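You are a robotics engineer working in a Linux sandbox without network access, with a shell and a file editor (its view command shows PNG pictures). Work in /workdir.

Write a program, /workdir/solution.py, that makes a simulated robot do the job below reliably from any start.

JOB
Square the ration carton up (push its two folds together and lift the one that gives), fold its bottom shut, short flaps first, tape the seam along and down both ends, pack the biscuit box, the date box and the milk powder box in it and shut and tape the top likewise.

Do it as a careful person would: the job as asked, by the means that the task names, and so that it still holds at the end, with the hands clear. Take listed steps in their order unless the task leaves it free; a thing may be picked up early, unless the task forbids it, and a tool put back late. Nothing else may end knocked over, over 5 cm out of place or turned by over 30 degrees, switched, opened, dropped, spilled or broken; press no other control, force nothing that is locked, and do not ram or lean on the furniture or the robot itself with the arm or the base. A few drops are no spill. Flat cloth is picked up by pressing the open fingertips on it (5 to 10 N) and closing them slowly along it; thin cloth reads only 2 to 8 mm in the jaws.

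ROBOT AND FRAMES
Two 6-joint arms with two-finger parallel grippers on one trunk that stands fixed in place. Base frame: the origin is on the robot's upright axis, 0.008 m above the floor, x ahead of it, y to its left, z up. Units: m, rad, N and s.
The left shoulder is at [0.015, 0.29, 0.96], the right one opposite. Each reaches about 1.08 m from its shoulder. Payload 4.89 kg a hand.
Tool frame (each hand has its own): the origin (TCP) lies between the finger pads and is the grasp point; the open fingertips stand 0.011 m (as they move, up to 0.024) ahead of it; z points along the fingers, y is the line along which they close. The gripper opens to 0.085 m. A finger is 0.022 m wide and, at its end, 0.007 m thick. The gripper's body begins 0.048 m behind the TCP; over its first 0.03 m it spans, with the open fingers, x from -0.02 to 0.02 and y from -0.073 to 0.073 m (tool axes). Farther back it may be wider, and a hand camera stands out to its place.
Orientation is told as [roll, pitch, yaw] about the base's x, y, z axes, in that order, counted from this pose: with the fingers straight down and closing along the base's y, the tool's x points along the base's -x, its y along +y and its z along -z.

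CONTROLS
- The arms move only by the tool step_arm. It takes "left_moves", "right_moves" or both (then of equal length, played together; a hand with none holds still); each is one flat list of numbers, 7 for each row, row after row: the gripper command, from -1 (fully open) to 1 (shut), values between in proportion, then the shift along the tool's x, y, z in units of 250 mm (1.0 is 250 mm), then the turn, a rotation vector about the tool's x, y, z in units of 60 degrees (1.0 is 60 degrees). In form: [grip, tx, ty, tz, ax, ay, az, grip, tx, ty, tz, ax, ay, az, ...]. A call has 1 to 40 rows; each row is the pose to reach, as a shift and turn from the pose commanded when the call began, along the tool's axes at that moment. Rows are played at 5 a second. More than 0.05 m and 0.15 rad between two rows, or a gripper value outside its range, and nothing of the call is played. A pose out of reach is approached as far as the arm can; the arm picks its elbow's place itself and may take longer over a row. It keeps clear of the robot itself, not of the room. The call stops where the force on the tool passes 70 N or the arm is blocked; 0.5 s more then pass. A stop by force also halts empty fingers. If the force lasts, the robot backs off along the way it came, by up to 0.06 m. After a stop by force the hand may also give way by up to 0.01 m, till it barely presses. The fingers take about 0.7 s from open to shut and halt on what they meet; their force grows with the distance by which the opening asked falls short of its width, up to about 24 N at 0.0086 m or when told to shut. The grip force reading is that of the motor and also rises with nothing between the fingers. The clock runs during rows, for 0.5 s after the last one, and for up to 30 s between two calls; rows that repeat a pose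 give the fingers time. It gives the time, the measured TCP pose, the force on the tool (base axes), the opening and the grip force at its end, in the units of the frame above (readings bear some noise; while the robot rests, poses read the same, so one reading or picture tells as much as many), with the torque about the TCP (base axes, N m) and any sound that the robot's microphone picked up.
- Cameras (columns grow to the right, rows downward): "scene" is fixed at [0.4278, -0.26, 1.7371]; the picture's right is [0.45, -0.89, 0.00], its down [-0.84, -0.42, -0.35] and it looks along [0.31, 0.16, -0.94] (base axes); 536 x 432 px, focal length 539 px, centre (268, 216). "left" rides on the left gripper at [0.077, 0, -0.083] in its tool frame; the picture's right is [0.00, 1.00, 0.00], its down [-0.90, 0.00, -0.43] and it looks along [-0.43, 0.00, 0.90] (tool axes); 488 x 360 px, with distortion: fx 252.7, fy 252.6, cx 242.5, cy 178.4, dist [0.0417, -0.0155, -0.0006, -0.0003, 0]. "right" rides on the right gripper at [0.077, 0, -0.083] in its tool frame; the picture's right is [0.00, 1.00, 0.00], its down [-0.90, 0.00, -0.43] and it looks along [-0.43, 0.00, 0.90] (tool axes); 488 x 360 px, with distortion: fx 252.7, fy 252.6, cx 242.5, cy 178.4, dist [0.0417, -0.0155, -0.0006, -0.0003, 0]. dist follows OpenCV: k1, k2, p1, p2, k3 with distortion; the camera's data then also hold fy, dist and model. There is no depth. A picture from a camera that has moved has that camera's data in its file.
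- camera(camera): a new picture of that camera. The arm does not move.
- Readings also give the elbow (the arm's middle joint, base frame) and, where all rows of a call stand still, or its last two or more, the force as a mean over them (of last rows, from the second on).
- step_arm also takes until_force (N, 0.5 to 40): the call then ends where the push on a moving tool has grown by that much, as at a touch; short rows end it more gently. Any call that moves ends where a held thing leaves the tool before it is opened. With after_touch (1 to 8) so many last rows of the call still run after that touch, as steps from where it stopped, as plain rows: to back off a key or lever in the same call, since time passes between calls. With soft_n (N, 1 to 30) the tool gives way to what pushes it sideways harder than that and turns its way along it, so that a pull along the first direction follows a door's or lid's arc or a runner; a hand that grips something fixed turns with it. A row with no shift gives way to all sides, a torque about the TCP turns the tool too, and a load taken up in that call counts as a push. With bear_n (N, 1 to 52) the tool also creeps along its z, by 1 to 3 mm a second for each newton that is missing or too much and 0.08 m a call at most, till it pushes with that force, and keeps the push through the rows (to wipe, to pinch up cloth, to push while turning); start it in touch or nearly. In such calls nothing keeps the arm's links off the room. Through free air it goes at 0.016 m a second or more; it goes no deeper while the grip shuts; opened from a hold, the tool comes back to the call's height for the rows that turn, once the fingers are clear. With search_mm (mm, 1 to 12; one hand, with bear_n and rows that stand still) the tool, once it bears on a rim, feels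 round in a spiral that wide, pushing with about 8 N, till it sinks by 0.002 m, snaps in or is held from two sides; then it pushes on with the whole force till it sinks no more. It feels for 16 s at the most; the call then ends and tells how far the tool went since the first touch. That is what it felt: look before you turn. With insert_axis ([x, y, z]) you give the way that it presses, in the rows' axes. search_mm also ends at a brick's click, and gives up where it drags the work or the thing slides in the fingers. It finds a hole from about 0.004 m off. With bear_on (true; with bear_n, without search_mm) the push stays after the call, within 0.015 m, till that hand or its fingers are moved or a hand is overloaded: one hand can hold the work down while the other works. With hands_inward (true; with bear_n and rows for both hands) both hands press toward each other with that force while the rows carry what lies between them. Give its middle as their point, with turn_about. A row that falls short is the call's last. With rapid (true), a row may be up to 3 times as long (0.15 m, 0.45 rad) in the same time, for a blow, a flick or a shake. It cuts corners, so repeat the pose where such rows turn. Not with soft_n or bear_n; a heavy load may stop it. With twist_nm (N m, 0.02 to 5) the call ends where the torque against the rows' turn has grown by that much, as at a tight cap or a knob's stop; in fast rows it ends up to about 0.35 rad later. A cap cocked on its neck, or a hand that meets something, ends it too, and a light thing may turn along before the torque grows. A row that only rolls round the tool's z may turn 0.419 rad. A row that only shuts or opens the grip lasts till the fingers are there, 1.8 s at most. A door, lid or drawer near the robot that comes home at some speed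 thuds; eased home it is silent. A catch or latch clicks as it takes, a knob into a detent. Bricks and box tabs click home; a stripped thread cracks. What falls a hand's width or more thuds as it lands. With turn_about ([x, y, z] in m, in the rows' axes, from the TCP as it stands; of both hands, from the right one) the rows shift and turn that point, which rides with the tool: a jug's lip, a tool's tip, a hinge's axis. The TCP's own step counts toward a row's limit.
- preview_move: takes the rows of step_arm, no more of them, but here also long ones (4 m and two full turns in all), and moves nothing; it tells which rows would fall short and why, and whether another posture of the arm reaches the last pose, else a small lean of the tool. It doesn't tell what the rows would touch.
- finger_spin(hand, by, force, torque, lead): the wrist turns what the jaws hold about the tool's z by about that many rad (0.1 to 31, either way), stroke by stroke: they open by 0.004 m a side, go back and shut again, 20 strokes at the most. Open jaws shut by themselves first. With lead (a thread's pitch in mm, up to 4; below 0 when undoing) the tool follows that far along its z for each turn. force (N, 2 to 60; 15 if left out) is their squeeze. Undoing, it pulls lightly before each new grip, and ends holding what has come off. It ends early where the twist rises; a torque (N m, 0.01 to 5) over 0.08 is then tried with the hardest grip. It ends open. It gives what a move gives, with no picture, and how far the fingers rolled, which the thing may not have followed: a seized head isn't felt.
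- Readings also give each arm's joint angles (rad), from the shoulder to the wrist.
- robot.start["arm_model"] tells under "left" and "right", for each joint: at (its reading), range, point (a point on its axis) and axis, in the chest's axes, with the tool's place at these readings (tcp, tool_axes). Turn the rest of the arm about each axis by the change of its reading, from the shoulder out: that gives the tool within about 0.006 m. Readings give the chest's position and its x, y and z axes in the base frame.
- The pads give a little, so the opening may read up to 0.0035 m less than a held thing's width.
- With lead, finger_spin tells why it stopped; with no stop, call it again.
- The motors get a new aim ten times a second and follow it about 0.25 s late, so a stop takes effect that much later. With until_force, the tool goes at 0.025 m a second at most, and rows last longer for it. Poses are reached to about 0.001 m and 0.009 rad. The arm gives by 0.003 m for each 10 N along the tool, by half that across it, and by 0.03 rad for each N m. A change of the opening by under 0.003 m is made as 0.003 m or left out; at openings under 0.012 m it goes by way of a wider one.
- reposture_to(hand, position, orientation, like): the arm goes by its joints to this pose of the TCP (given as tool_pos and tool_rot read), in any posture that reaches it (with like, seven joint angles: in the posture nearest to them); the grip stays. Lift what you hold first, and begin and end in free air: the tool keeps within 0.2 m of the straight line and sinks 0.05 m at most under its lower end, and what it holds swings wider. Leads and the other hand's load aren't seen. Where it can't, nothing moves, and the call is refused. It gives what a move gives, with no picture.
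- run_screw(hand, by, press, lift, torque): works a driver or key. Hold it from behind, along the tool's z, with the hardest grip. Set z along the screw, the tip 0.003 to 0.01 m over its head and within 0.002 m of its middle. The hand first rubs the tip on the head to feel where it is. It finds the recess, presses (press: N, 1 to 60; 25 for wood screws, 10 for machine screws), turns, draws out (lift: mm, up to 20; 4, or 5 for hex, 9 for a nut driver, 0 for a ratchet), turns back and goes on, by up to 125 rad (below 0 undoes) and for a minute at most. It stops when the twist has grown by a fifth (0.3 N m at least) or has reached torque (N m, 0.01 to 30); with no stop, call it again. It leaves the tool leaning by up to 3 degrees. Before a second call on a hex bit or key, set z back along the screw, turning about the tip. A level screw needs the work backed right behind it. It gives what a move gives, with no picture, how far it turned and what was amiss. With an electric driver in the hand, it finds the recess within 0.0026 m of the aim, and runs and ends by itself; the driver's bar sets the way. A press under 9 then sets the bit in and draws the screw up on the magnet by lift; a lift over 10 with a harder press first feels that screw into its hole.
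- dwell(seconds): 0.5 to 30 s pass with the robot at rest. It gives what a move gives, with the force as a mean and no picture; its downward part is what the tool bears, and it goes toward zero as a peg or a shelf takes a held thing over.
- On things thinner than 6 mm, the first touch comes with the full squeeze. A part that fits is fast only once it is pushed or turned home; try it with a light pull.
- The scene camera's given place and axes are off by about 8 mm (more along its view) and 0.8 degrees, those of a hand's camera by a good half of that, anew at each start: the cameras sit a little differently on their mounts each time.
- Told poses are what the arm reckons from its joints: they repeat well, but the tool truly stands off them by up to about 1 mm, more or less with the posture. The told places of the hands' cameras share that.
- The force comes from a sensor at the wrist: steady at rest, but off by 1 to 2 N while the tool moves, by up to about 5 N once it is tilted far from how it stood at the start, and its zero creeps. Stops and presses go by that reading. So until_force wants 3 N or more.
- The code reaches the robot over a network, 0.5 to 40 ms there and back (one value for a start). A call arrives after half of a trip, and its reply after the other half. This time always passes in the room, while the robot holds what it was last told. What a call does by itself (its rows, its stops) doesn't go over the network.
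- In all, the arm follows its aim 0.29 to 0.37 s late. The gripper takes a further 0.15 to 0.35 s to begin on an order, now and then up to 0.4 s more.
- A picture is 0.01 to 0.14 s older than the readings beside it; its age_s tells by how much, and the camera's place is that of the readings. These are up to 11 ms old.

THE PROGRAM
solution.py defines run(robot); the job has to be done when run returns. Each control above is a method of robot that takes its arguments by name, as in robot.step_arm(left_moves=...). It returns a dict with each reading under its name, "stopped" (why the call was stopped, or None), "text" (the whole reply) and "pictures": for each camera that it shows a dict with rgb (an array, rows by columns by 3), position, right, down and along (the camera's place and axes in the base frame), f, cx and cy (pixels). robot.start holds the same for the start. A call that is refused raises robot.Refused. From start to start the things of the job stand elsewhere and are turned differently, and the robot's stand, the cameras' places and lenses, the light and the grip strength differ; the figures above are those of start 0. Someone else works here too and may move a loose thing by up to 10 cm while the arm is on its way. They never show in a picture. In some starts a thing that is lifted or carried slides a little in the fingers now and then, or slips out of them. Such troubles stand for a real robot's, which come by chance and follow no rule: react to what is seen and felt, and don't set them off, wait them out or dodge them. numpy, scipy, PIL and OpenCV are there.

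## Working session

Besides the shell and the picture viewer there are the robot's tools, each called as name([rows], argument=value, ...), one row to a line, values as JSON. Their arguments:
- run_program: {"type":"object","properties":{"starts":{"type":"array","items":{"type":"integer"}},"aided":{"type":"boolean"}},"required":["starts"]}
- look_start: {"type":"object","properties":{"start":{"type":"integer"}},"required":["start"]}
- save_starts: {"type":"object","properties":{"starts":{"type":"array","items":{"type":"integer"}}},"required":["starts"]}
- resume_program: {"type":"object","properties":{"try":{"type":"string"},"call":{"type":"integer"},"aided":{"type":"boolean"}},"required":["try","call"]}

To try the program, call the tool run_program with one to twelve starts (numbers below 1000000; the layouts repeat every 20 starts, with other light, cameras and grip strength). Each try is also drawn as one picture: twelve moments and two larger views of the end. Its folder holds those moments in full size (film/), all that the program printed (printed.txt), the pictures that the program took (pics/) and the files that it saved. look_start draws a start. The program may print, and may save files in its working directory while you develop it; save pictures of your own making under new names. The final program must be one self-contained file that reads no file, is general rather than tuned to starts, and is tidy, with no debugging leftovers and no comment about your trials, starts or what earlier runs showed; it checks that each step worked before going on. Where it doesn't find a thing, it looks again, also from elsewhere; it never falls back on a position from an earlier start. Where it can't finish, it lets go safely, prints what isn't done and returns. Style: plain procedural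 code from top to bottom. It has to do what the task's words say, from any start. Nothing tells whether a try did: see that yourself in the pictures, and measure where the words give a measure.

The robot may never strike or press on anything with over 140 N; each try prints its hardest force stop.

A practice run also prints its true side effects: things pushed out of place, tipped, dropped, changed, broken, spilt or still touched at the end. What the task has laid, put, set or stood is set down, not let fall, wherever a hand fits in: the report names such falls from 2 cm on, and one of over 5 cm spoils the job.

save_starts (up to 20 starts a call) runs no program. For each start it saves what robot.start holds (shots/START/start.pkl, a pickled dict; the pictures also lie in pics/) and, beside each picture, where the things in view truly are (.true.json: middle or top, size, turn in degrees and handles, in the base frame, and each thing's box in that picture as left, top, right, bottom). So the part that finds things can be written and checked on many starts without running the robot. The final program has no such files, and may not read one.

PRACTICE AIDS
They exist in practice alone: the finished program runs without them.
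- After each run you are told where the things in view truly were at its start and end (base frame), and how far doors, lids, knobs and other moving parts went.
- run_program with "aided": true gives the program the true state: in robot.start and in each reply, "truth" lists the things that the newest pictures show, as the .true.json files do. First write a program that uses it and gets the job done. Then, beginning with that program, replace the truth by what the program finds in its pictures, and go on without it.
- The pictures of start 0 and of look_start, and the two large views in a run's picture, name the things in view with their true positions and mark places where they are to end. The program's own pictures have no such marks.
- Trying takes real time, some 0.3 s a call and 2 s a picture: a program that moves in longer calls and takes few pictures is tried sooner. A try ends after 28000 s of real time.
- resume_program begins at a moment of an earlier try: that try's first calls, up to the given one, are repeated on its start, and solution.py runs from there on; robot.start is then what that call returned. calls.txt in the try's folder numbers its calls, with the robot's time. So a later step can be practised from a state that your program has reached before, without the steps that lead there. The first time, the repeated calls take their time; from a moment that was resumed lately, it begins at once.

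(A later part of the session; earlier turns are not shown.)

```bash
cd /workdir && sed -n 1,400p p3.py
```

```text
# ---------------------------------------------------------------- looking around

def search(hand, name, guess):
    """Look all over the table for a thing, first with the scene camera, then from several places with the hand's."""
    go_home(hand)
    found = see(picture('scene'), name, guess, 0.7)
    for x, y in ((0, 0), (0.15, 0.2), (0, 0.4), (0.25, 0.45)):
        if not found:
            go(hand, shifted(home(hand), [x, y * SIDE[hand], 0]))
            found = see(picture(hand), name, guess, 0.7)
    require(found, 'the %s is nowhere to be seen' % name)
    return found


def look_at(hand, name, *outlines):
    """Find a thing with the hand's camera over it, a little aside if glare hides it. The carton may have several outlines."""
    S['opening'][hand] = 0.085
    aside = np.zeros(3)
    for look in range(6):
        before = THINGS[name]
        go(hand, viewpoint(hand, dict(before, at=before['at'] + aside)))
        pic = picture(hand)
        found = [see(pic, name, dict(before, size=size), 0.15) for size in outlines or [before['size']]]
        if any(found):
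            THINGS[name] = max(filter(None, found), key=lambda thing: thing['fit'])
            if np.linalg.norm(THINGS[name]['at'] - before['at']) > 0.03:
                continue
            if THINGS[name]['fit'] > 0.52 - 0.02 * look:
                return THINGS[name]
        elif aside.any():
            THINGS[name] = search(hand, name, before)
        aside = 0.05 * heading(130 * look)
    raise RuntimeError('the %s cannot be made out from above' % name)


def confirm(hand, name):
    """A last look before the hand closes in, in case someone has moved the thing. A second look from above overrules it."""
    thing = THINGS[name]
    if np.linalg.norm(thing['at'] - S['doubted']) > 0.005:
        found = see(picture(hand), name, thing, 0.15)
        if not found or np.linalg.norm(found['at'] - thing['at']) > 0.006 + 0.09 * thing['size'][1]:
            S['doubted'] = thing['at']
            raise RuntimeError('the %s seems to have been moved' % name)


def survey():
    """Find the things and the table's edges."""
    move({hand: home(hand) for hand in SIDE})
    pics = [picture(camera) for camera in ('scene', 'left', 'right')]
    for name in ('carton', 'leaflet', 'tape gun', *BOXES):
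        hand = 'left' if name in BOXES else 'right'
        guess = block(WORKSPACE_MIDDLE, heading(-90), FLAT)
        if name == 'leaflet':
            guess = block(THINGS['carton']['at'] + 0.4 * leftward(THINGS['carton']['axis']), THINGS['carton']['axis'], LEAFLET)
        THINGS[name] = see(pics[0], name, guess, 0.7) or search(hand, name, guess)
        go_home(hand)
    S['table top'] = see_table(pics)


def feel_table():
    """Touch a bare spot of the table to learn its height."""
    spots = itertools.product(places_near(dict(THINGS['carton'], size=(0.05, 0.07, 0)), 0.02, 0.6, [0]), SIDE)
    spot, hand = next(((spot, hand) for spot, hand in spots if exceed(clearances(spot, obstacles()), 0.04) and
                       room(hand, flat_pose(hand, spot, 0, 0), None, obstacles()) > 0.03), (None, None))
    require(spot, 'there is no bare spot to feel the table at')
    S['opening'][hand] = 0.05
    go(hand, flat_pose(hand, spot, 0, 0.06))
    require(touch_down(hand, 0.11) and S[hand][0][2] < S['table'] + 0.047, 'the fingers did not come down on the table')
    S['table'] = measured(hand)[0][2] - 0.022
    for name, thing in THINGS.items():
        THINGS[name] = block(thing['at'], thing['axis'], thing['size'])
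    nudge({hand: 0.08 * UP})


def calibrate(hand):
    """Learn how the cameras sit on their mounts, from how a box seems to shift as the hand's camera turns over it."""
    go_home(other(hand))
    name = min(BOXES, key=lambda name: abs(np.linalg.norm(THINGS[name]['at'] - shoulder(hand)) - 0.6))
    box = look_at(hand, name)
    outward = level(box['at'] - shoulder(hand))
    sights = []
    for axis in (outward, -outward, outward):
        go(hand, viewpoint(hand, box, [axis]))
        sights.append(see(picture(hand), name, box, 0.04))
    require(all(sights) and np.linalg.norm(sights[0]['at'] - sights[2]['at']) < 0.003, 'the %s has been moved' % name)
    place = (sights[1]['at'] + sights[2]['at']) / 2
    S['mount'][hand] = S[hand][1].T @ (place - sights[2]['at'])
    go_home(hand)
    from_scene = see(picture('scene'), name, box, 0.04)
    if from_scene:
        S['mount']['scene'] = S['mount']['scene'] + place - from_scene['at']


# ---------------------------------------------------------------- handling the boxes and the gun

def attempt(hands, step, *arguments):
    """Do a step. After a mishap, clear these hands and do it again; each step begins from what it finds."""
    for tries in itertools.count(1):
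        try:
            if tries > 1:
                clear_hands(*hands)
            return step(*arguments)
        except (RuntimeError, S['robot'].Refused) as trouble:
            if tries == 12:
                raise
            print('Trying again, since', trouble)


def clear_hands(*hands):
    """Let go of the carton; then, the upper hand first, draw back, put back what it carries and go home."""
    for hand in hands:
        if not S['load'][hand] and S['opening'][hand] < 0.07:
            grip({hand: S['reply'][hand + '_grip_width'] + 0.012})
    for hand in sorted(hands, key=lambda hand: -S[hand][0][2]):
        if any(distance(S[hand][0], thing) < 0.04 for thing in obstacles()):
            for shift in (0.01 * UP - 0.04 * S[hand][1][:, 2], 0.04 * UP):
                with contextlib.suppress(RuntimeError):
                    nudge({hand: shift}, 0.01)
        if S['load'][hand] == 'tape gun':
            set_gun_down()
        elif S['load'][hand]:
            set_box_down(hand, THINGS[S['load'][hand]], S['tilt'], 0.06)
        go_home(hand)


def let_go(hand, place, opening):
    S['fallen'].pop(S['load'][hand], None)
    THINGS[S['load'][hand]], S['load'][hand] = place, None
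    grip({hand: opening})


def retake(name):
    """Whether the thing has slipped and is worth another try at taking it up, so as to set it down properly."""
    if name not in S['fallen']:
        return False
    S['fallen'][name] += 1
    return S['fallen'][name] <= 4


def plan_drag(hand, name, graspable):
    """A pose with the fingertips on a thing, and the shortest free shift that takes it where it can be gripped; or None."""
    thing = THINGS[name]
    others, other_arm = obstacles(name), surroundings(hand)[2]
    spots = [thing['at'] + block_axes(thing) @ [x, y, thing['size'][2]] for y in OFF_CENTRE[:3] for x in OFF_CENTRE]
    ways = [turn(UP, angle) @ THINGS['carton']['axis'] for angle in range(0, 360, 30)]
    poses = [resting(spot, frame(lean(way, tilt), leftward(way)), UP)
             for spot, tilt, way in itertools.product(spots, (0, 20, -20, 40, -40), ways)]
    poses = [pose for pose in poses if all(room(hand, shifted(pose, up * UP), None, others, other_arm) > 0.01 for up in (0, 0.1))]
    least = np.minimum(gaps_around(thing, others), 0.005) - 0.002
    for place in places_near(thing, 0.01, 0.15, [0]):
        shift = (place['at'] - thing['at']) * [1, 1, 0]
        stations = [dict(thing, at=thing['at'] + share * shift) for share in (0.4, 0.8, 1)]
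        if all(exceed(gaps_around(station, others) - least, 0) for station in stations) and all(map(graspable, stations[1:])):
            for pose in poses:
                if all(room(hand, shifted(pose, shift + up * UP), None, others, other_arm) > 0.01 for up in (0, 0.1)):
                    return pose, shift
    return None


def drag(hand, name, graspable):
    """Slide a thing that has fallen where the hand cannot grip it, under the fingertips, if there is a way."""
    plan = plan_drag(hand, name, graspable)
    if plan:
        pose, shift = plan
        S['opening'][hand] = 0.015
        go(hand, shifted(pose, 0.06 * UP))
        tare(hand)
        if not move({hand: shifted(pose, 0.015 * UP)}, 0.005, 6):
            touch_down(hand, 0.03)
        press({hand: -UP}, 6 if name in BOXES else 14)
        nudge({hand: shift}, 0.005)
        nudge({hand: 0.06 * UP}, 0.02)
        THINGS[name] = dict(THINGS[name], at=THINGS[name]['at'] + shift)


def box_grasps(box):
    """The ways to take a box that are within reach, the plainest first: hand, tilt, and the box by either end."""
    others = around_box(box)
    for tilt, hand in itertools.product((0, 20, 35), SIDE):
        away = np.copysign(1, box['axis'] @ (box['at'] - shoulder(hand)))
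        for sign, off in itertools.product((away, -away), OFF_CENTRE if in_carton(box) else [0]):
            turned = dict(box, at=box['at'] + off * box['axis'], axis=sign * box['axis'])
            if all(room(hand, box_pose(turned, tilt, lift), None, others) > 0.01 for lift in (0, 0.1)):
                yield hand, tilt, turned


def pick_box(name):
    """Take a box from the table or out of the carton with a light grip and lift it. Gives the hand."""
    hand = next(box_grasps(THINGS[name]), ['left'])[0]
    go_home(other(hand))
    inside = in_carton(THINGS[name])
    grasp = next(box_grasps(THINGS[name] if inside else look_at(hand, name)), None)
    if not grasp and not inside:
        drag(hand, name, lambda moved: any(box_grasps(moved)))
    require(grasp, 'the %s lay out of reach' % name)
    hand, S['tilt'], box = grasp
    THINGS[name], height = box, 0.22 if inside else 0.08
    go_home(other(hand))
    go(hand, box_pose(box, S['tilt'], height))
    if not inside:
        confirm(hand, name)
    S['opening'][hand] = BOXES[name][1] + 0.02
    move({hand: box_pose(box, S['tilt'], height - 0.035)}, 0.01)
    approach({hand: box_pose(box, S['tilt'], 0)})
    for opening in np.arange(BOXES[name][1] - 0.003, BOXES[name][2] - 0.006, -0.003):
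        grip({hand: opening})
        if holding(hand):
            S['load'][hand] = name
            nudge({hand: (height - 0.02) * UP}, 0.015)
            return hand
    raise RuntimeError('the fingers missed the ' + name)


def set_box_down(hand, place, tilt, height):
    """Bring the box over a place at this height, lower it till it stands, and let go."""
    go(hand, box_pose(place, tilt, height))
    touched = move({hand: box_pose(place, tilt, 0.012)}, 0.005, 7) or touch_down(hand, 0.03)
    require(touched and S[hand][0][2] < box_pose(place, tilt, 0.045)[0][2], 'the box did not come down on its place')
    let_go(hand, place, S['opening'][hand] + 0.012)
    nudge({hand: height * UP}, 0.02)


def parked(name, box, zones, margin):
    """Whether the box lies apart from the other things and the zones."""
    return exceed(clearances(box, [*(grown(THINGS[n], 0.01, 0.015) for n in BOXES if n != name), *zones]), margin)


def handy(box, margin):
    """Whether the left hand can take the box from straight above, as it must to pack it."""
    farther = dict(box, at=box['at'] + margin * level(box['at'] - shoulder('left')))
    return next(box_grasps(farther), [])[:2] == ('left', 0)


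def set_box_aside(hand, zones):
    """Set the held box down clear of the zones, and handy for packing if there is room for that."""
    name = S['load'][hand]
    places = places_near(THINGS[name], 0.02, 0.6, range(-90, 91, 30))
    for anywhere, margin, place in itertools.product((False, True), (0.025, 0.008), places):
        if parked(name, place, [THINGS['carton'], *zones], margin) and (anywhere or handy(place, margin)) and \
                all(room(hand, box_pose(place, S['tilt'], lift), None, obstacles()) > 0.015 for lift in (0, 0.1)):
            return set_box_down(hand, place, S['tilt'], 0.06)
    raise RuntimeError('there is no room to set the %s aside' % name)


def park_box(name, zones):
    set_box_aside(pick_box(name), zones)


def clear_zones(zones):
    """Set aside the boxes that are in the way, first the one with most room for the fingers."""
    def finger_room(name):
        fingers = footprint(dict(THINGS[name], size=(0.045, 0.09, 0)))
        return min(distance(fingers, THINGS[n]).min() for n in BOXES if n != name)

    for _ in range(2 * len(BOXES)):
        in_the_way = [name for name in BOXES if not parked(name, THINGS[name], zones, 0.0)]
        if in_the_way:
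            attempt(SIDE, park_box, max(in_the_way, key=finger_room), zones)


def reaches_gun(gun, grasp, righted=False, margin=0.006):
    others, left_arm = obstacles('tape gun', *BOXES), surroundings('right')[2]
    poses = (lying_gun_pose(gun, grasp, gap, lift, righted) for gap, lift in ((0, 0), (0.09, 0), (0, 0.05), (0, 0.09)))
    return all(room('right', pose, None, others, left_arm) > margin for pose in poses)


def gun_grasp(*guns):
    """The tilt, slant and swivel of the firmest hold that the arm reaches at all these places of the gun, or None."""
    grasps = itertools.product((0, 12, -12, 24, -24), range(BEST_SLANT, -17, -4), (0, 4, -4, 8, -8))
    return next((grasp for grasp in grasps if all(reaches_gun(gun, grasp) for gun in guns)), None)


def find_gun():
    """Find the gun, and the leaflet too if the gun has fallen against that."""
    gun = look_at('right', 'tape gun')
    if distance(footprint(gun), THINGS['leaflet']).min() < 0 or not gun_grasp(gun):
        go_home('right')
        THINGS['leaflet'] = see(picture('scene'), 'leaflet', THINGS['leaflet'], 0.25) or THINGS['leaflet']
    if not gun_grasp(gun):
        drag('right', 'tape gun', lambda moved: any(reaches_gun(moved, (0, slant, 0), margin=0.015) for slant in (48, 24, 0)))
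        raise RuntimeError('the tape gun lay out of reach')
    return gun


def pick_gun(gun, grasp):
    width = GUN_GRIP_WIDTH[gun['heel']]
    go('right', lying_gun_pose(gun, grasp, 0.09))
    if not gun['heel']:
        confirm('right', 'tape gun')
    S['opening']['right'] = width + 0.033
    move({'right': lying_gun_pose(gun, grasp, 0.06)}, 0.008)
    approach({'right': lying_gun_pose(gun, grasp)})
    grip({'right': 0.0})
    require(0.75 * width < S['reply']['right_grip_width'] < width + 0.012, 'the fingers missed the tape gun')
    S['load']['right'], S['gun grasp'] = 'tape gun', grasp
    S['hold'] = gun_hold(grasp[1] if gun['heel'] else max(grasp[1], LEAST_SLANT - 4), heel=gun['heel'])
    seen = not gun['heel'] and not grasp[0] and see_hold(picture('right'))
    if seen:
        S['hold error'] = np.subtract(seen, (grasp[1], 0))
    nudge({'right': 0.07 * UP}, 0.015)


def check_hold():
    """See how the gun has shifted in the fingers since they closed on it, and that this is not too far for taping."""
    seen = see_hold(picture('right'))
    if seen:
        slant, slide = seen - S['hold error']
        S['hold'] = gun_hold(slant, slide)
        require(LEAST_SLANT - 6 < slant < BEST_SLANT + 10 and abs(slide) < 0.015, 'the tape gun has shifted in the fingers')


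def place_for_gun(righted, next_grasp):
    """The place nearest to its own where the held gun can be laid, and taken again in the way named; or None."""
    heel, grasp = THINGS['tape gun']['heel'], S['gun grasp']
    places = [dict(place, heel=heel) for place in places_near(S['gun place'], 0.03, 0.21, range(-120, 121, 15))]
    free = min(0.01, *gaps_around(S['gun place'], obstacles())) - 0.001
    barred = []
    for swing, place in itertools.product((1.5, np.pi, np.inf) if heel else [np.inf], places):
        if all(offset(place, tried) > 0.07 for tried in barred) and reaches_gun(place, grasp, righted) and \
                exceed(gaps_around(place, obstacles()), free) and (not next_grasp or reaches_gun(place, next_grasp, margin=0.015)):
            pose = hovering_gun_pose(place['at'], lying_gun_pose(place, grasp, righted=righted)[1])
            angles = joints('right', pose)
            if angles is not None and max(abs(angles - joints('right', S['right']))) < swing and len(barred) < 8:
                if route('right', pose):
                    return place
                barred.append(place)
    return None


def set_gun_down(next_grasp=None):
    """Right the held gun and lay it down. Failing that, lay it as it is: at a handier place, or where it was."""
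    heel, grasp = THINGS['tape gun']['heel'], S['gun grasp']
    place = place_for_gun(True, not heel and next_grasp)
    righted = bool(place)
    place = place or place_for_gun(False, BEST_GRASP) or THINGS['tape gun']
    pose = lying_gun_pose(place, grasp, 0, -0.012, righted)
    go('right', hovering_gun_pose(place['at'], pose[1]))
    require(move({'right': pose}, 0.003, 6) or heel, 'the tape gun did not come down on the table')
    let_go('right', place, GUN_GRIP_WIDTH[heel] + 0.033)
    move({'right': lying_gun_pose(place, grasp, 0.09, 0, righted)}, 0.015)


def fetch_gun():
    """Take the gun in a hold fit for taping. If it lies awkwardly for that, first lay it down handier."""
    for _ in range(6):
        gun = find_gun()
        pick_gun(gun, gun_grasp(gun))
        if not gun['heel'] and not S['gun grasp'][0] and S['gun grasp'][1] >= LEAST_SLANT:
            return
        set_gun_down(BEST_GRASP)
    raise RuntimeError('the tape gun does not come to lie handy')


def put_gun_back(tolerance):
    """See that the gun lies on its side plate this near to its place; after a fall, right it and bring it there."""
    for tries in range(8):
        if S['load']['right']:
            set_gun_down()
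        gun = look_at('right', 'tape gun')
        if not gun['heel'] and offset(gun, S['gun place']) < tolerance + 0.004 * tries and not retake('tape gun'):
            return
        gun = find_gun()
        pick_gun(gun, not gun['heel'] and gun_grasp(gun, S['gun place']) or gun_grasp(gun))
    raise RuntimeError('the tape gun does not come to lie at its place')


# ---------------------------------------------------------------- handling the carton

def carry(shift, degrees=0.0, axis=UP, contact=(0, 0, 0)):
    """Move both hands as one: shift them, and turn them about the middle between their points of contact."""
    middle = np.mean([S[hand][0] + S[hand][1] @ contact for hand in SIDE], axis=0)
    count = 1 + int(max(np.linalg.norm(shift) / 0.012, abs(degrees) / 3))
    turns = [(t, turn(axis, t * degrees)) for t in np.arange(1, count + 1) / count]
    play({hand: [(middle + t * shift + r @ (S[hand][0] - middle), r @ S[hand][1]) for t, r in turns] for hand in SIDE})


def hover_over_flat(flat):
    """Both hands over the flat carton's two halves, leaning only where they would not reach otherwise."""
    for hand in ('right', 'left'):
        poses = [flat_pose(hand, flat, 0.14, 0.137 + 0.022 * np.sin(np.radians(tilt)), tilt) for tilt in (0, 15, 30)]
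        S['opening'][hand] = 0.085
        go(hand, max(poses, key=lambda pose: min(room(hand, pose), 0.02)))
    confirm('right', 'carton')
    S['opening'].update(left=0.05, right=0.05)


def choose_sites():
    """Choose where to square the carton and where to shut it."""
    S['gun place'], S['hold'], S['hold error'] = look_at('right', 'tape gun'), gun_hold(BEST_SLANT), np.zeros(2)
    S['squaring site'] = find_site(look_at('right', 'carton'), squaring_poses)
    S['site'] = find_site(block(BETWEEN_THE_HANDS, heading(160), BOTTOM_OPEN), closing_poses)


def make_room():
    """Set boxes aside and slide the flat carton to where both hands can square it."""
    goal = S['squaring site']
    for tolerance in (0.008, 0.012, 0.016, 0.02, 0.03):
        go_home('left')
```

```bash
cd /workdir && sed -n 400,760p p3.py; cat dev.py
```

```text
        go_home('left')
        flat = look_at('right', 'carton')
        clear_zones([between(flat, goal, 0.3), between(flat, goal, 0.6), grown(goal, 0.05, 0.01), grown(S['site'], 0.04, 0.04),
                     *low_parts(goal, squaring_poses), *low_parts(S['site'], closing_poses)])
        if offset(flat, goal) < tolerance:
            return flat
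        hover_over_flat(flat)
        nudge({hand: -0.12 * UP for hand in SIDE}, 0.02)
        tare(*SIDE)
        for hand in SIDE:
            press({hand: -UP}, 10)
        carry(goal['at'] - flat['at'], angle_from(flat['axis'], goal['axis']))
        nudge({hand: 0.05 * UP for hand in SIDE}, 0.01)
        THINGS['carton'] = goal
    raise RuntimeError('the flat carton does not slide to its place')


def push_folds_together():
    """Squeeze the flat carton between its two folds and lift the right one, till the walls stand."""
    flat = make_room()
    inward = {hand: -SIDE[hand] * flat['axis'] for hand in SIDE}
    hover_over_flat(flat)
    move({hand: flat_pose(hand, flat, FLAT[0] / 2 + 0.012, 0.025) for hand in SIDE}, 0.025)
    approach({hand: flat_pose(hand, flat, FLAT[0] / 2 + 0.012, 0.0015) for hand in SIDE})
    tare(*SIDE)
    nudge({hand: 0.01 * inward[hand] for hand in SIDE}, 0.002)
    press(inward, 32)
    squeeze = (S['left'][0] - fold_pose('left', flat, 0)[0]) @ flat['axis']
    angles = [*np.linspace(2.5, 10, 20), *np.linspace(11, 30, 15), *np.linspace(32, 85, 25)]
    play({hand: [fold_pose(hand, flat, a, np.interp(a, [6, 30], [squeeze, 0])) for a in angles] for hand in SIDE})
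    play({hand: [fold_pose(hand, flat, a) for a in np.linspace(85, 10, 25)] for hand in SIDE})
    nudge({hand: 0.02 * UP - 0.03 * inward[hand] for hand in SIDE}, 0.01)
    nudge({hand: 0.13 * UP for hand in SIDE})
    S['tube'] = block(flat['at'] - HALF_WIDTH * flat['axis'], flat['axis'], TUBE)
    THINGS['carton'] = dict(flat, size=(*FLAT[:2], 0.12))


def look_at_walls():
    """Find the opened carton from over its left and its right side. Gives the angle of its walls."""
    go_home('left')
    S['opening']['right'] = 0.085
    pics = []
    for aside in (-0.12, 0.24):
        go('right', viewpoint('right', dict(S['tube'], at=S['tube']['at'] + aside * S['tube']['axis'])))
        pics.append(picture('right'))
    S['tube'], wall = see_walls(pics, S['tube'])
    shear, height, _ = 2 * HALF_WIDTH * heading(wall)
    size = (TUBE[0] + abs(shear), TUBE[1], height + 0.02) if wall > 12 else FLAT
    THINGS['carton'] = block(S['tube']['at'] + shear / 2 * S['tube']['axis'], S['tube']['axis'], size)
    return wall


def bend_creases(wall, bend):
    """Pin the carton down by its lower flap, push the wall that leans out this far past square, and hold it there."""
    at, axis = S['tube']['at'], S['tube']['axis']
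    flat = block(at + HALF_WIDTH * axis, axis, FLAT)

    def on_wall(angle, gap):
        return shifted(fold_pose('right', flat, angle, -gap), -np.interp(angle, [50, 90], [0.02, 0]) * UP)

    S['opening'].update(left=0.04, right=0.05)
    go_home('right')
    go('left', pin_pose(flat, 0.165, 0.06))
    approach({'left': pin_pose(flat, 0.12, 0.012)})
    tare('left')
    press({'left': -UP}, 14)
    go('right', shifted(on_wall(wall, 0.035), 0.08 * UP))
    approach({'right': on_wall(wall, 0.025)})
    move({'right': on_wall(wall, -0.014)}, 0.0015, 3)
    gap = (S['right'][0] - on_wall(wall, 0)[0]) @ axis
    play({'right': [on_wall(angle, np.interp(angle, [55, 100], [gap, 0])) for angle in np.linspace(wall, 90 + bend, 40)]})
    S['reply'] = S['robot'].dwell(seconds=20)
    play({'right': [on_wall(angle, 0) for angle in np.linspace(90 + bend, 60, 20)]})
    nudge({'right': 0.1 * UP})
    THINGS['carton'] = block(at, axis, (FLAT[0], *TUBE[1:]))
    go_home('right')
    move({'left': pin_pose(flat, 0.12, 0.015)}, 0.004)
    move({'left': pin_pose(flat, 0.165, 0.06)}, 0.02)


def square_up():
    """Open the carton and bend its creases past square, further each time, till the walls stay upright."""
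    bend = 38
    for rounds in range(8):
        if THINGS['carton']['size'] == FLAT:
            push_folds_together()
        wall = look_at_walls()
        if wall > 87 - 0.7 * rounds:
            THINGS['carton'] = S['tube']
            return
        if THINGS['carton']['size'] != FLAT:
            bend = min(bend + 90 - wall, 44) if wall > 60 else bend
            bend_creases(wall, bend)
    raise RuntimeError("the carton's walls do not stay upright")


def tip_over(middle, across, half, landing):
    """Squeeze two walls about this middle, lift the carton, tip it a quarter turn away and set it down."""
    inward = {hand: -SIDE[hand] * across for hand in SIDE}
    for hand in ('right', 'left'):
        S['opening'][hand] = 0.06
        go(hand, roll_pose(hand, middle, across, half + 0.05, 40))
    approach({hand: roll_pose(hand, middle, across, half + 0.008, 40) for hand in SIDE})
    tare(*SIDE)
    press(inward, 10)
    carry((S['table'] + 0.205 - middle[2]) * UP)
    require(push(inward) > 3, 'the carton slipped from between the hands')
    carry(np.zeros(3), -90, across, (-0.011, 0, 0.019))
    require(push(inward) > 3, 'the carton slipped from between the hands')
    carry((landing + 0.012 - 0.205) * UP)
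    nudge({hand: -0.022 * UP for hand in SIDE}, 0.0015, 3.5)
    nudge({hand: -0.05 * inward[hand] for hand in SIDE}, 0.005)


def tip_carton(before, after):
    """Tip the carton from one way of standing to the next, and see that it stands so."""
    for _ in range(3):
        go_home('left')
        carton = look_at('right', 'carton', before, after)
        at, axis = carton['at'], carton['axis']
        if carton['size'] == after:
            return
        if after == BOTTOM_OPEN:
            tip_over(at + 0.089 * UP, axis, HALF_LENGTH, 0.136)
        elif after == ON_END:
            tip_over(at + 0.135 * UP, leftward(axis), HALF_WIDTH, 0.124)
            at = at + 0.041 * axis
        else:
            at = at - 0.041 * axis
            tip_over(at + 0.124 * UP, leftward(axis), HALF_WIDTH, 0.054)
        THINGS['carton'] = block(at, axis, after)
    raise RuntimeError('the carton does not tip over')


def bring_to_site():
    """Carry the open carton by its short flaps to the site, unless it stands there."""
    for _ in range(4):
        go_home('left')
        carton, site = look_at('right', 'carton'), S['site']
        carton['axis'] = np.copysign(1, carton['axis'] @ heading(125)) * carton['axis']
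        if offset(carton, site) < 0.02:
            return carton
        for hand in ('right', 'left'):
            S['opening'][hand] = 0.07
            go(hand, carry_pose(hand, carton, 0.07))
        approach({hand: carry_pose(hand, carton, 0) for hand in SIDE})
        for opening in (0.012, 0.0):
            grip({hand: opening for hand in SIDE})
        across = site['at'] - carton['at'], angle_from(carton['axis'], site['axis'])
        for shift, degrees in ((0.07 * UP, 0), across, (-0.05 * UP, 0)):
            require(all(holding(hand) for hand in SIDE), 'the fingers have no hold on the short flaps')
            carry(shift, degrees)
        THINGS['carton'] = dict(site, size=carton['size'])
        nudge({hand: -0.022 * UP for hand in SIDE}, 0.002, 4)
        grip({hand: 0.04 for hand in SIDE})
        nudge({hand: 0.07 * UP for hand in SIDE}, 0.02)
    raise RuntimeError('the carton does not come to stand at its site')


def shut_flaps():
    """Fold the short flaps, then the long ones. The left hand stays, holding them down across the seam."""
    carton = bring_to_site()

    def come_to(hand, flap, opening):
        S['opening'][hand] = opening
        go(hand, shifted(flap_pose(carton, flap, 0, 0.02), 0.07 * UP))
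        approach({hand: flap_pose(carton, flap, 0, 0.02)})
        move({hand: flap_pose(carton, flap, 0)}, 0.008)

    def fold(hand, flap, start, end):
        play({hand: [flap_pose(carton, flap, angle) for angle in np.linspace(start, end, (end - start) // 4 + 1)]})

    come_to('right', 'far', 0.085)
    come_to('left', 'near', 0.0)
    angles = np.linspace(0, 94, 30)
    play({'right': [flap_pose(carton, 'far', angle) for angle in angles],
          'left': [flap_pose(carton, 'near', np.interp(angle, [0, 30, 65], [0, 35, 95])) for angle in angles]})
    nudge({'left': 0.11 * UP + 0.05 * carton['axis']})

    S['opening']['left'] = 0.045
    move({'left': flap_pose(carton, 'corner', 0, 0.06)})
    move({'left': flap_pose(carton, 'corner', 0)}, 0.015)
    for opening in (0.012, 0.0):
        grip({'left': opening})
    require(holding('left'), 'the fingers missed the long flap')
    fold('left', 'corner', 0, 62)
    left = -leftward(carton['axis'])
    nudge({'right': 0.02 * UP + 0.005 * left}, 0.005)
    nudge({'right': 0.06 * UP + 0.01 * left})
    S['opening']['right'] = 0.0
    move({'right': flap_pose(carton, 'right', 62, 0.04)})
    tare('right')
    move({'right': flap_pose(carton, 'right', 62, -0.001)}, 0.006)
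    grip({'left': 0.015})
    move({'left': flap_pose(carton, 'corner', 62, 0.06)}, 0.015)
    fold('right', 'right', 62, 90)
    press({'right': -UP}, 10)

    beyond = shifted(flap_pose(carton, 'left', 0, 0.02), 0.04 * UP)
    move({'left': flap_pose(carton, 'corner', 30, 0.07)})
    move({'left': shifted(beyond, 0.08 * carton['axis'] - 0.08 * left)})
    S['opening']['left'] = 0.05
    move({'left': beyond})
    tare('left')
    move({'left': flap_pose(carton, 'left', 0, 0.018)}, 0.02)
    fold('left', 'left', 0, 90)
    nudge({'left': -0.006 * UP}, 0.003)
    nudge({'right': 0.1 * UP - 0.05 * left}, 0.02)
    press({'left': -UP}, 24)
    THINGS['carton'] = dict(carton, size=BOTTOM_SHUT if carton['size'] == BOTTOM_OPEN else TOP_SHUT)
    require(abs(measured('left')[0][2] - flap_pose(carton, 'left', 90)[0][2]) < 0.006, 'the flaps do not lie flat')


def roll_gun(start, end, way, tilt, force, aside):
    """Press the gun's roller on the carton, roll it from one place to the other and lift it off."""
    check_hold()
    carton = THINGS['carton']
    first, last = (shifted(tape_pose(carton, *place, tilt), aside * leftward(carton['axis'])) for place in (start, end))
    count = 1 + int(np.linalg.norm(end - start) / 0.011)
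    move({'right': shifted(first, -0.02 * way)}, 0.008)
    tare('right')
    press({'right': way}, force, 0.04)
    for _ in range(count):
        nudge({'right': (last[0] - first[0]) / count}, 0.004)
        press({'right': way}, force)
    move({'right': shifted(last, -0.02 * way)}, 0.004)


def lay_tape(way, tilt, *strokes):
    """Tape one face. Each 2 cm is heard leaving the roll; if any is missing, roll again: harder, further, to either side."""
    span = np.subtract(strokes[-1][1], strokes[0][0])
    for force, further, aside in ((6.5, 0, 0), (8, 0.003, 0), (7, 0.003, 0.01), (7, 0.005, -0.01)):
        for start, end in strokes:
            roll_gun(start - further * unit(span), end + further * unit(span), way, tilt, force, aside)
        if S['heard'].pop('rip', 0) > round(np.linalg.norm(span) / 0.02):
            return
    raise RuntimeError('the tape does not take')


def tape_seam():
    """One strip: up the far end, along the seam and down the near end, where it is torn off on the gun's blade."""
    carton = THINGS['carton']
    near, left = carton['axis'], -leftward(carton['axis'])
    wall = HALF_LENGTH + HALF_BOARD
    fetch_gun()
    for tilt in np.linspace(-40, GUN_UPRIGHT, 6):
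        poses = [tape_pose(carton, -wall - 0.025, height, tilt) for height in (0.05, -0.053)]
        if all(room('right', pose, 'tape gun', obstacles('carton')) > 0.012 for pose in poses):
            break
    go('right', poses[0])
    press({'left': -UP}, 24)
    S['heard'].clear()
    lay_tape(near, tilt, [(-wall, -0.047), (-wall, -0.005)])
    move({'right': tape_pose(carton, -wall - 0.018, 0.02, tilt)}, 0.004)
    move({'right': tape_pose(carton, -wall - 0.014, 0.02, GUN_UPRIGHT)})
    lay_tape(-UP, GUN_UPRIGHT, [(-0.112, 0), (-0.01, 0)])

    nudge({'left': 0.03 * UP + 0.01 * near}, 0.005)
    nudge({'left': 0.1 * left + 0.03 * UP})
    go('left', steady_pose(carton, 0.04))
    move({'left': steady_pose(carton, 0.004)}, 0.01)
    tare('left')
    press({'left': -UP}, 24)
    lay_tape(-UP, GUN_UPRIGHT, [(0.01, 0), (0.112, 0)])
    move({'right': tape_pose(carton, wall + 0.02, 0.016, GUN_UPRIGHT)}, 0.004)
    move({'right': tape_pose(carton, wall + 0.02, 0.016, GUN_LEANING)})
    lay_tape(-near, GUN_LEANING, [(wall, -0.011), (wall, -0.015)], [(wall, -0.03), (wall, -0.047)])
    move({'right': tape_pose(carton, wall + 0.035, 0.06, GUN_LEANING - 35)}, 0.008)
    require('snap' in S['heard'], 'the tape did not tear off')
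    nudge({'left': 0.06 * UP + 0.02 * left}, 0.008)


def spread_boxes(carton):
    """Feel for the gap between the two boxes in the carton and open the fingers in it, to make room for the third."""
    gaps = [berth(carton, BOXES['date box'], along) for along in (-0.001, -0.007, 0.005)]
    S['opening']['left'] = 0.0
    go('left', box_pose(gaps[0], 0, 0.2))
    for gap in gaps:
        approach({'left': box_pose(gap, 0, 0.05)})
        if not touch_down('left', 0.036):
            for opening in (0.03, 0.06, 0.08):
                S['opening']['left'] = opening
                nudge({'left': -0.002 * UP}, 0.0005)
            grip({'left': 0.06})
            break
        nudge({'left': 0.015 * UP}, 0.005)
    nudge({'left': 0.2 * UP}, 0.02)


def pack(name, along):
    """Lay a box across the carton's floor, this far from the middle, and see that it lies in there."""
    for _ in range(4):
        go_home('right')
        carton, box = look_at('left', 'carton'), THINGS[name]
        if in_carton(box) or name in S['fallen']:
            box = THINGS[name] = see_in_carton(picture('left'), name, carton) or block(box['at'], box['axis'], box['size'])
        if in_carton(box) and box['at'][2] < rim(carton)[2] and not (any(box_grasps(box)) and retake(name)):
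            return
        if along == 0 and not in_carton(box):
            spread_boxes(carton)
        hand = pick_box(name)
        if hand == 'left' and S['tilt'] == 0:
            set_box_down(hand, berth(carton, BOXES[name], along), 0, 0.22)
        else:
            set_box_aside(hand, [])
    raise RuntimeError('the %s does not come to lie in the carton' % name)


# ---------------------------------------------------------------- the job

def do_job(undone):
    """The job in its order. Each part is struck off the list once it is done."""
    attempt(SIDE, survey)
    attempt(SIDE, feel_table)
    attempt(SIDE, calibrate, 'left')
    attempt(SIDE, calibrate, 'right')
    attempt(SIDE, survey)
    attempt(SIDE, choose_sites)
    attempt(SIDE, square_up)
    undone.remove('squaring the carton up')

    attempt(SIDE, tip_carton, TUBE, BOTTOM_OPEN)
    attempt(SIDE, shut_flaps)
    attempt(['right'], tape_seam)
    undone.remove('shutting and taping the bottom')

    attempt(SIDE, put_gun_back, 0.15)
    attempt(SIDE, tip_carton, BOTTOM_SHUT, ON_END)
    attempt(SIDE, tip_carton, ON_END, TOP_OPEN)
    attempt(SIDE, bring_to_site)
    for name, along in zip(BOXES, (-0.04, 0.04, 0)):
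        attempt(SIDE, pack, name, along)
        undone.remove('packing the ' + name)

    attempt(SIDE, shut_flaps)
    attempt(['right'], tape_seam)
    undone.remove('shutting and taping the top')
    attempt(SIDE, put_gun_back, 0.04)


def run(robot):
    THINGS.clear()
    S.clear()
    S.update(robot=robot, reply=robot.start, table=USUAL_TABLE_HEIGHT, heard=collections.Counter(), doubted=np.zeros(3))
    S.update(cast={}, zero={}, fallen={}, mount=dict.fromkeys(['scene', *SIDE], np.zeros(3)))
    S.update(opening=dict.fromkeys(SIDE, 0.085), load=dict.fromkeys(SIDE), left=measured('left'), right=measured('right'))
    undone = ['squaring the carton up', 'shutting and taping the bottom', *('packing the ' + name for name in BOXES),
              'shutting and taping the top', 'putting the tape gun back']
    try:
        do_job(undone)
        print('The carton is packed and taped.', *('The %s slipped and lies as it fell.' % name for name in S['fallen']))
    except (RuntimeError, robot.Refused) as trouble:
        print('Stopped, since %s. Not done: %s.' % (trouble, ', '.join(undone)))
    finally:
        with contextlib.suppress(RuntimeError, robot.Refused):
            clear_hands(*SIDE)


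# ======================= development wrapper
import pickle, base64, traceback, time, json, builtins
np.set_printoptions(precision=3, suppress=True, linewidth=200)
LOG = open('log.txt', 'w'); D = {'n': 0, 'T': {}}
def log(*a):
    builtins.print('%4d' % D['n'], *a, file=LOG); LOG.flush()
class Proxy:
    def __init__(self, r): self.r = r; self.start = r.start; self.Refused = r.Refused
    def __getattr__(self, k):
        def f(**a):
            D['n'] += 1; r = getattr(self.r, k)(**a)
            if k == 'camera':
                D['new'] = {t['name'].replace('ration carton ', ''): t for t in r.get('truth', [])}; D['T'].update(D['new'])
                pickle.dump((r['pictures'][a['camera']], a['camera'], D['new'], {k: v for k, v in S.items() if k not in ('robot', 'reply')}, {k: v for k, v in S['reply'].items() if k != 'pictures'}, dict(THINGS)), open('cam%04d.pkl' % D['n'], 'wb')) if KEEP else None
            elif r.get('stopped') and 'as much as' not in r['stopped']: log('STOP', r['stopped'][:110])
            elif 'out of reach' in r['text']: log('REACH', [l for l in r['text'].split('\n') if 'reach' in l])
            if 'heard' in r['text']: log('  ', [l for l in r['text'].split('\n') if 'heard' in l], r['right_wrist_force']) if VERBOSE or 'rip' not in r['text'].split('heard')[1][:6] else None
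            return r
        return f
def flaps():
    return ' '.join('%s=%.0f' % (''.join(w[0] for w in n.split()), t['now']) for n, t in sorted(D.get('new', {}).items()) if 'now' in t and abs(t['now']) >= 1.5)
def true_of(name, size):
    T = D.get('new', {})
    if name != 'carton':
        t = T.get('red tape gun' if name == 'tape gun' else name)
        return t and (np.array(t['centre']), t['yaw'])
    t = T.get('ration carton')
    if t and size == FLAT: return np.array(t['centre']) + 0.087 * heading(t['yaw']), t['yaw']
    if t and size == TUBE: return np.array(t['centre']), t['yaw']
    if 'left wall' in T and 'right wall' in T and size != ON_END:
        a, b = np.array(T['left wall']['centre']), np.array(T['right wall']['centre'])
        return (a + b) / 2, angle_from(heading(0), level(b - a))
_see = see
def see(pic, name, guess, reach):
    f = _see(pic, name, guess, reach); t = f and true_of(name, f['size']); e = ''
    if t: e = 'ERR %s mm %.1f deg' % (np.round(1000 * (f['at'] - t[0]) @ block_axes(f))[:2], (angle_from(heading(t[1]), f['axis']) + 90) % 180 - 90)
    log('see', name, f and '%s heel%s %.0f h%.3f fit %.2f'.replace('heel', 'heel' if 'heel' in f else '') % (f['at'][:2], f.get('heel', ''), angle_from(heading(0), f['axis']), f['size'][2], f['fit']), e, flaps() if name == 'carton' else 'tilt %s' % D.get('new', {}).get('red tape gun' if name == 'tape gun' else name, {}).get('tilt'))
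    return f
_see_walls = see_walls
def see_walls(*a):
    f, w = _see_walls(*a); t = true_of('carton', TUBE)
    log('walls', f['at'][:2], '%.1f wall %.1f' % (angle_from(heading(0), f['axis']), w), t and 'ERR %s mm %.1f deg' % (np.round(1000 * (f['at'] - t[0]) @ block_axes(f))[:2], angle_from(heading(t[1]), f['axis'])), flaps()); return f, w
_see_hold = see_hold
def see_hold(*a):
    h = _see_hold(*a); t = D.get('new', {}).get('red tape gun'); e = ''
    if t:
        v = (np.array(t['centre']) - measured('right')[0]) @ measured('right')[1]; m = GUN_MIDDLE * [1, 1, 0] - GUN_GRIP[0]
        e = 'TRUE %.1f %.4f' % (np.degrees(np.arctan2(v[2], abs(v[0])) + np.arctan2(m[2], m[0])), m[0] - np.hypot(v[0], v[2])), v, t.get('tilt'), t.get('yaw')
    log('hold', h and (h[0], float(h[1])), *e); return h
_pick_gun = pick_gun
def pick_gun(g, grasp):
    log('pick gun', grasp, 'heel', g['heel']); _pick_gun(g, grasp)
_press = press
def press(ways, force, *a):
    p = {h: S[h][0] for h in ways}; n = D['n']; _press(ways, force, *a)
    if VERBOSE: log('press', '+'.join(ways), '%.1f/%d' % (push(ways), force), 'went %.1f' % np.mean([1000 * (S[h][0] - p[h]) @ ways[h] for h in ways]), 'calls', D['n'] - n, *[measured(h)[0] for h in ways])
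_grip = grip
def grip(o):
    _grip(o)
    if VERBOSE: log('grip', o, [(S['reply'][h + '_grip_width'], S['reply'][h + '_gripper_force']) for h in o])
_find_site = find_site
def find_site(*a):
    f = _find_site(*a); log('site', f['at'][:2], '%.0f' % angle_from(heading(0), f['axis']), 'off %.3f margin %.3f' % (offset(f, a[0]), min(site_gaps(f, a[1])))); return f
def print(*a):
    import sys, builtins
    e = sys.exc_info()[1]
    log('PRINT', *a, [(f.name, f.lineno) for f in traceback.extract_tb(e.__traceback__)][1:] if e else '', [S['reply'][h + '_wrist_force'] for h in SIDE] if e else ''); builtins.print(*a)
    if e: S['robot'].camera(camera='scene')
def ends():
    go_home('left'); c = THINGS['carton']; S['opening']['right'] = 0.085
    for sg in (-1, 1):
        for d, tilt, yaw, h in itertools.product((0.27, 0.22, 0.19), (0, 15, -15), (0, 30, -30, 60, -60, 90), (0.16, 0.24)):
            y = turn(UP, yaw) @ leftward(-sg * c['axis'])
            p = placed(c['at'] + sg * d * c['axis'] + (c['size'][2] + h) * UP, frame(lean(leftward(y), tilt), y), CAMERA_ON_TOOL)
            if room('right', p, *surroundings('right')) > 0.03:
                go('right', p); pic = picture('right')
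                P = c['at'] + sg * 0.124 * c['axis'] + (c['size'][2] + np.arange(0.02, -0.09, -0.001))[:, None, None] * UP + np.arange(-0.06, 0.06, 0.001)[None, :, None] * leftward(c['axis'])
                D.setdefault('ends', []).append(sample(pic, pic['rgb'], P)); break
        if sg < 0:
            go('right', viewpoint('right', c)); pic = picture('right')
            D.setdefault('ends', []).append(sample(pic, pic['rgb'], plane(c['at'] + c['size'][2] * UP, c['axis'], 0.14, 0.001)[85:195]))
    cv2.imwrite('tape.png', np.hstack([255 * (e / np.percentile(e, 80) * 0.7).clip(0, 1) for e in D['ends']])[..., ::-1].astype(np.uint8))
_attempt = attempt
def attempt(hands, step, *a):
    if step is park_box: return _attempt(hands, step, *a)
    if 'i' not in D:
        S['robot'] = Proxy(S['robot']); D['i'] = -1; D['first'] = 0
        if RESUME:
            D['first'], D['n'], s, t = pickle.loads(base64.b64decode(RESUME)); S.update(s, heard=S['heard']); S.setdefault('hold', gun_hold(48)); S.setdefault('hold error', np.zeros(2)); THINGS.update(t); THINGS['tape gun'].setdefault('heel', 0); S.setdefault('gun place', THINGS['tape gun']); S['gun grasp'] = ((0,) + tuple(S.get('gun grasp', (48, 0))))[-3:]
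    i = D['i'] = D['i'] + 1
    if i < D['first'] or i > LAST + 1: return
    pickle.dump((i, D['n'], {k: v for k, v in S.items() if k not in ('robot', 'reply')}, dict(THINGS)), open('state%02d.pkl' % i, 'wb'))
    if i > LAST: return
    log('=== step', i, step.__name__, 't=%.0f' % S['reply']['time_s'])
    _attempt(hands, step, *a)
    if i == 3: log('table %.4f' % S['table'], [t['foot_top_z'][0] for n, t in D['T'].items() if n == 'date box'], {h: np.round(m * 1000, 1) for h, m in S['mount'].items()})
    if step is put_gun_back: ends()
_lay_tape = lay_tape
def lay_tape(*a):
    n = D['n']; _lay_tape(*a); log('taped', a[2:], a[1], S['gun grasp'], 'hold %.0f %.3f' % (np.degrees(np.arcsin(S['hold'][1][0, 2])), S['hold'][0][0] - GUN_GRIP[0][0]), 'calls', D['n'] - n)
_run = run
def run(robot):
    _run(robot)
    if not BACK: return
    for h in SIDE: go(h, (np.array([0.42, -0.6 * SIDE[h], 1.15]), frame(lean(heading(180), 100), heading(90))))
    cv2.imwrite('back.png', np.hstack([picture(h)['rgb'][..., ::-1] for h in ('right', 'left')]))
BACK = False
_sic = see_in_carton
def see_in_carton(pic, name, c):
    f = _sic(pic, name, c); log('inside', name, f and ((f['at'] - c['at']) @ block_axes(c), round(angle_from(leftward(c['axis']), f['axis'])), round(float(f['fit']), 2))); return f
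_plan_drag = plan_drag
def plan_drag(*a):
    t = time.time(); p = _plan_drag(*a); log('DRAG', a[:2], p and (p[0][0], p[0][1][:, 2], p[1]), 'cpu %.0f' % (time.time() - t)); return p
```

```bash
cd /workdir && cut -c1-260 runs/078_start67/log.txt | head -60; cat runs/078_start67/printed.txt | head -20; ls runs/078_start67 runs/078_start67/film
```

```text
   0 === step 0 survey t=0
   4 see carton [ 0.487 -0.147]  -84 h0.008 fit 0.79  
   4 see leaflet [ 0.826 -0.227]  -112 h0.265 fit 0.88  tilt None
   4 see tape gun [ 0.492 -0.474] heel0 -9 h0.058 fit 0.83  tilt None
   4 see biscuit box [0.541 0.215]  -43 h0.036 fit 0.79  tilt None
   4 see date box [0.82  0.133]  -159 h0.032 fit 0.82  tilt None
   4 see milk powder box [0.703 0.098]  -88 h0.040 fit 0.72  tilt None
   4 === step 1 feel_table t=2
   6 PRINT Trying again, since the fingers did not come down on the table [('feel_table', 973), ('require', 248)] [[-0.5, 0.4, 1.8], [0.0, 0.2, 0.2]]
   8 grip {'left': 0.0624} [(0.0624, 0.0)]
  13 PRINT Trying again, since the fingers did not come down on the table [('feel_table', 973), ('require', 248)] [[-0.2, 0.1, 0.8], [0.1, 0.1, 0.5]]
  15 grip {'left': 0.0624} [(0.0624, 0.2)]
  18 PRINT Trying again, since the fingers did not come down on the table [('feel_table', 973), ('require', 248)] [[-0.4, 0.0, 1.1], [0.3, 0.1, 0.5]]
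  20 grip {'left': 0.0624} [(0.0624, 0.1)]
  25 PRINT Trying again, since the fingers did not come down on the table [('feel_table', 973), ('require', 248)] [[0.2, -0.3, 0.8], [0.0, 0.2, 0.5]]
  27 grip {'left': 0.0624} [(0.0624, 0.0)]
  30 PRINT Trying again, since the fingers did not come down on the table [('feel_table', 973), ('require', 248)] [[0.2, 0.5, 1.7], [-0.1, -0.2, 0.5]]
  32 grip {'left': 0.0624} [(0.0624, 0.1)]
  37 PRINT Trying again, since the fingers did not come down on the table [('feel_table', 973), ('require', 248)] [[-0.3, 0.1, 0.9], [-0.2, -0.4, 0.6]]
  39 grip {'left': 0.0624} [(0.0624, 0.1)]
  42 PRINT Trying again, since the fingers did not come down on the table [('feel_table', 973), ('require', 248)] [[0.3, 0.4, 0.8], [0.1, 0.2, 1.2]]
  44 grip {'left': 0.0624} [(0.0624, 0.1)]
  49 PRINT Trying again, since the fingers did not come down on the table [('feel_table', 973), ('require', 248)] [[-0.3, -0.2, 1.2], [0.1, 0.3, 0.8]]
  51 grip {'left': 0.0624} [(0.0624, 0.1)]
  56 PRINT Trying again, since the fingers did not come down on the table [('feel_table', 973), ('require', 248)] [[-0.4, 0.5, 0.7], [0.0, 0.1, 0.6]]
  58 grip {'left': 0.0624} [(0.0624, 0.1)]
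  63 PRINT Trying again, since the fingers did not come down on the table [('feel_table', 973), ('require', 248)] [[-0.3, 0.7, 1.4], [0.2, 0.1, 0.9]]
  65 grip {'left': 0.0624} [(0.0624, 0.0)]
  68 PRINT Trying again, since the fingers did not come down on the table [('feel_table', 973), ('require', 248)] [[0.5, 0.1, 0.4], [0.4, 0.3, 0.5]]
  70 grip {'left': 0.0627} [(0.0627, 0.0)]
  75 PRINT Stopped, since the fingers did not come down on the table. Not done: squaring the carton up, shutting and taping the bottom, packing the biscuit box, packing the date box, packing the milk powder box, shutting and taping the top, putting the tape gu
  77 grip {'left': 0.0627} [(0.0627, 0.0)]
Trying again, since the fingers did not come down on the table
Trying again, since the fingers did not come down on the table
Trying again, since the fingers did not come down on the table
Trying again, since the fingers did not come down on the table
Trying again, since the fingers did not come down on the table
Trying again, since the fingers did not come down on the table
Trying again, since the fingers did not come down on the table
Trying again, since the fingers did not come down on the table
Trying again, since the fingers did not come down on the table
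Trying again, since the fingers did not come down on the table
Trying again, since the fingers did not come down on the table
Stopped, since the fingers did not come down on the table. Not done: squaring the carton up, shutting and taping the bottom, packing the biscuit box, packing the date box, packing the milk powder box, shutting and taping the top, putting the tape gun back.
runs/078_start67:
calls.txt
cam0002.pkl
cam0003.pkl
cam0004.pkl
cam0007.pkl
cam0014.pkl
cam0019.pkl
cam0026.pkl
cam0031.pkl
cam0038.pkl
cam0043.pkl
cam0050.pkl
cam0057.pkl
cam0064.pkl
cam0069.pkl
cam0076.pkl
film
film.png
log.txt
pics
printed.txt
solution.py
state00.pkl
state01.pkl

runs/078_start67/film:
00_0s.png
01_14s.png
02_29s.png
03_48s.png
04_63s.png
05_76s.png
06_91s.png
07_104s.png
08_119s.png
09_143s.png
10_156s.png
11_177s.png
```

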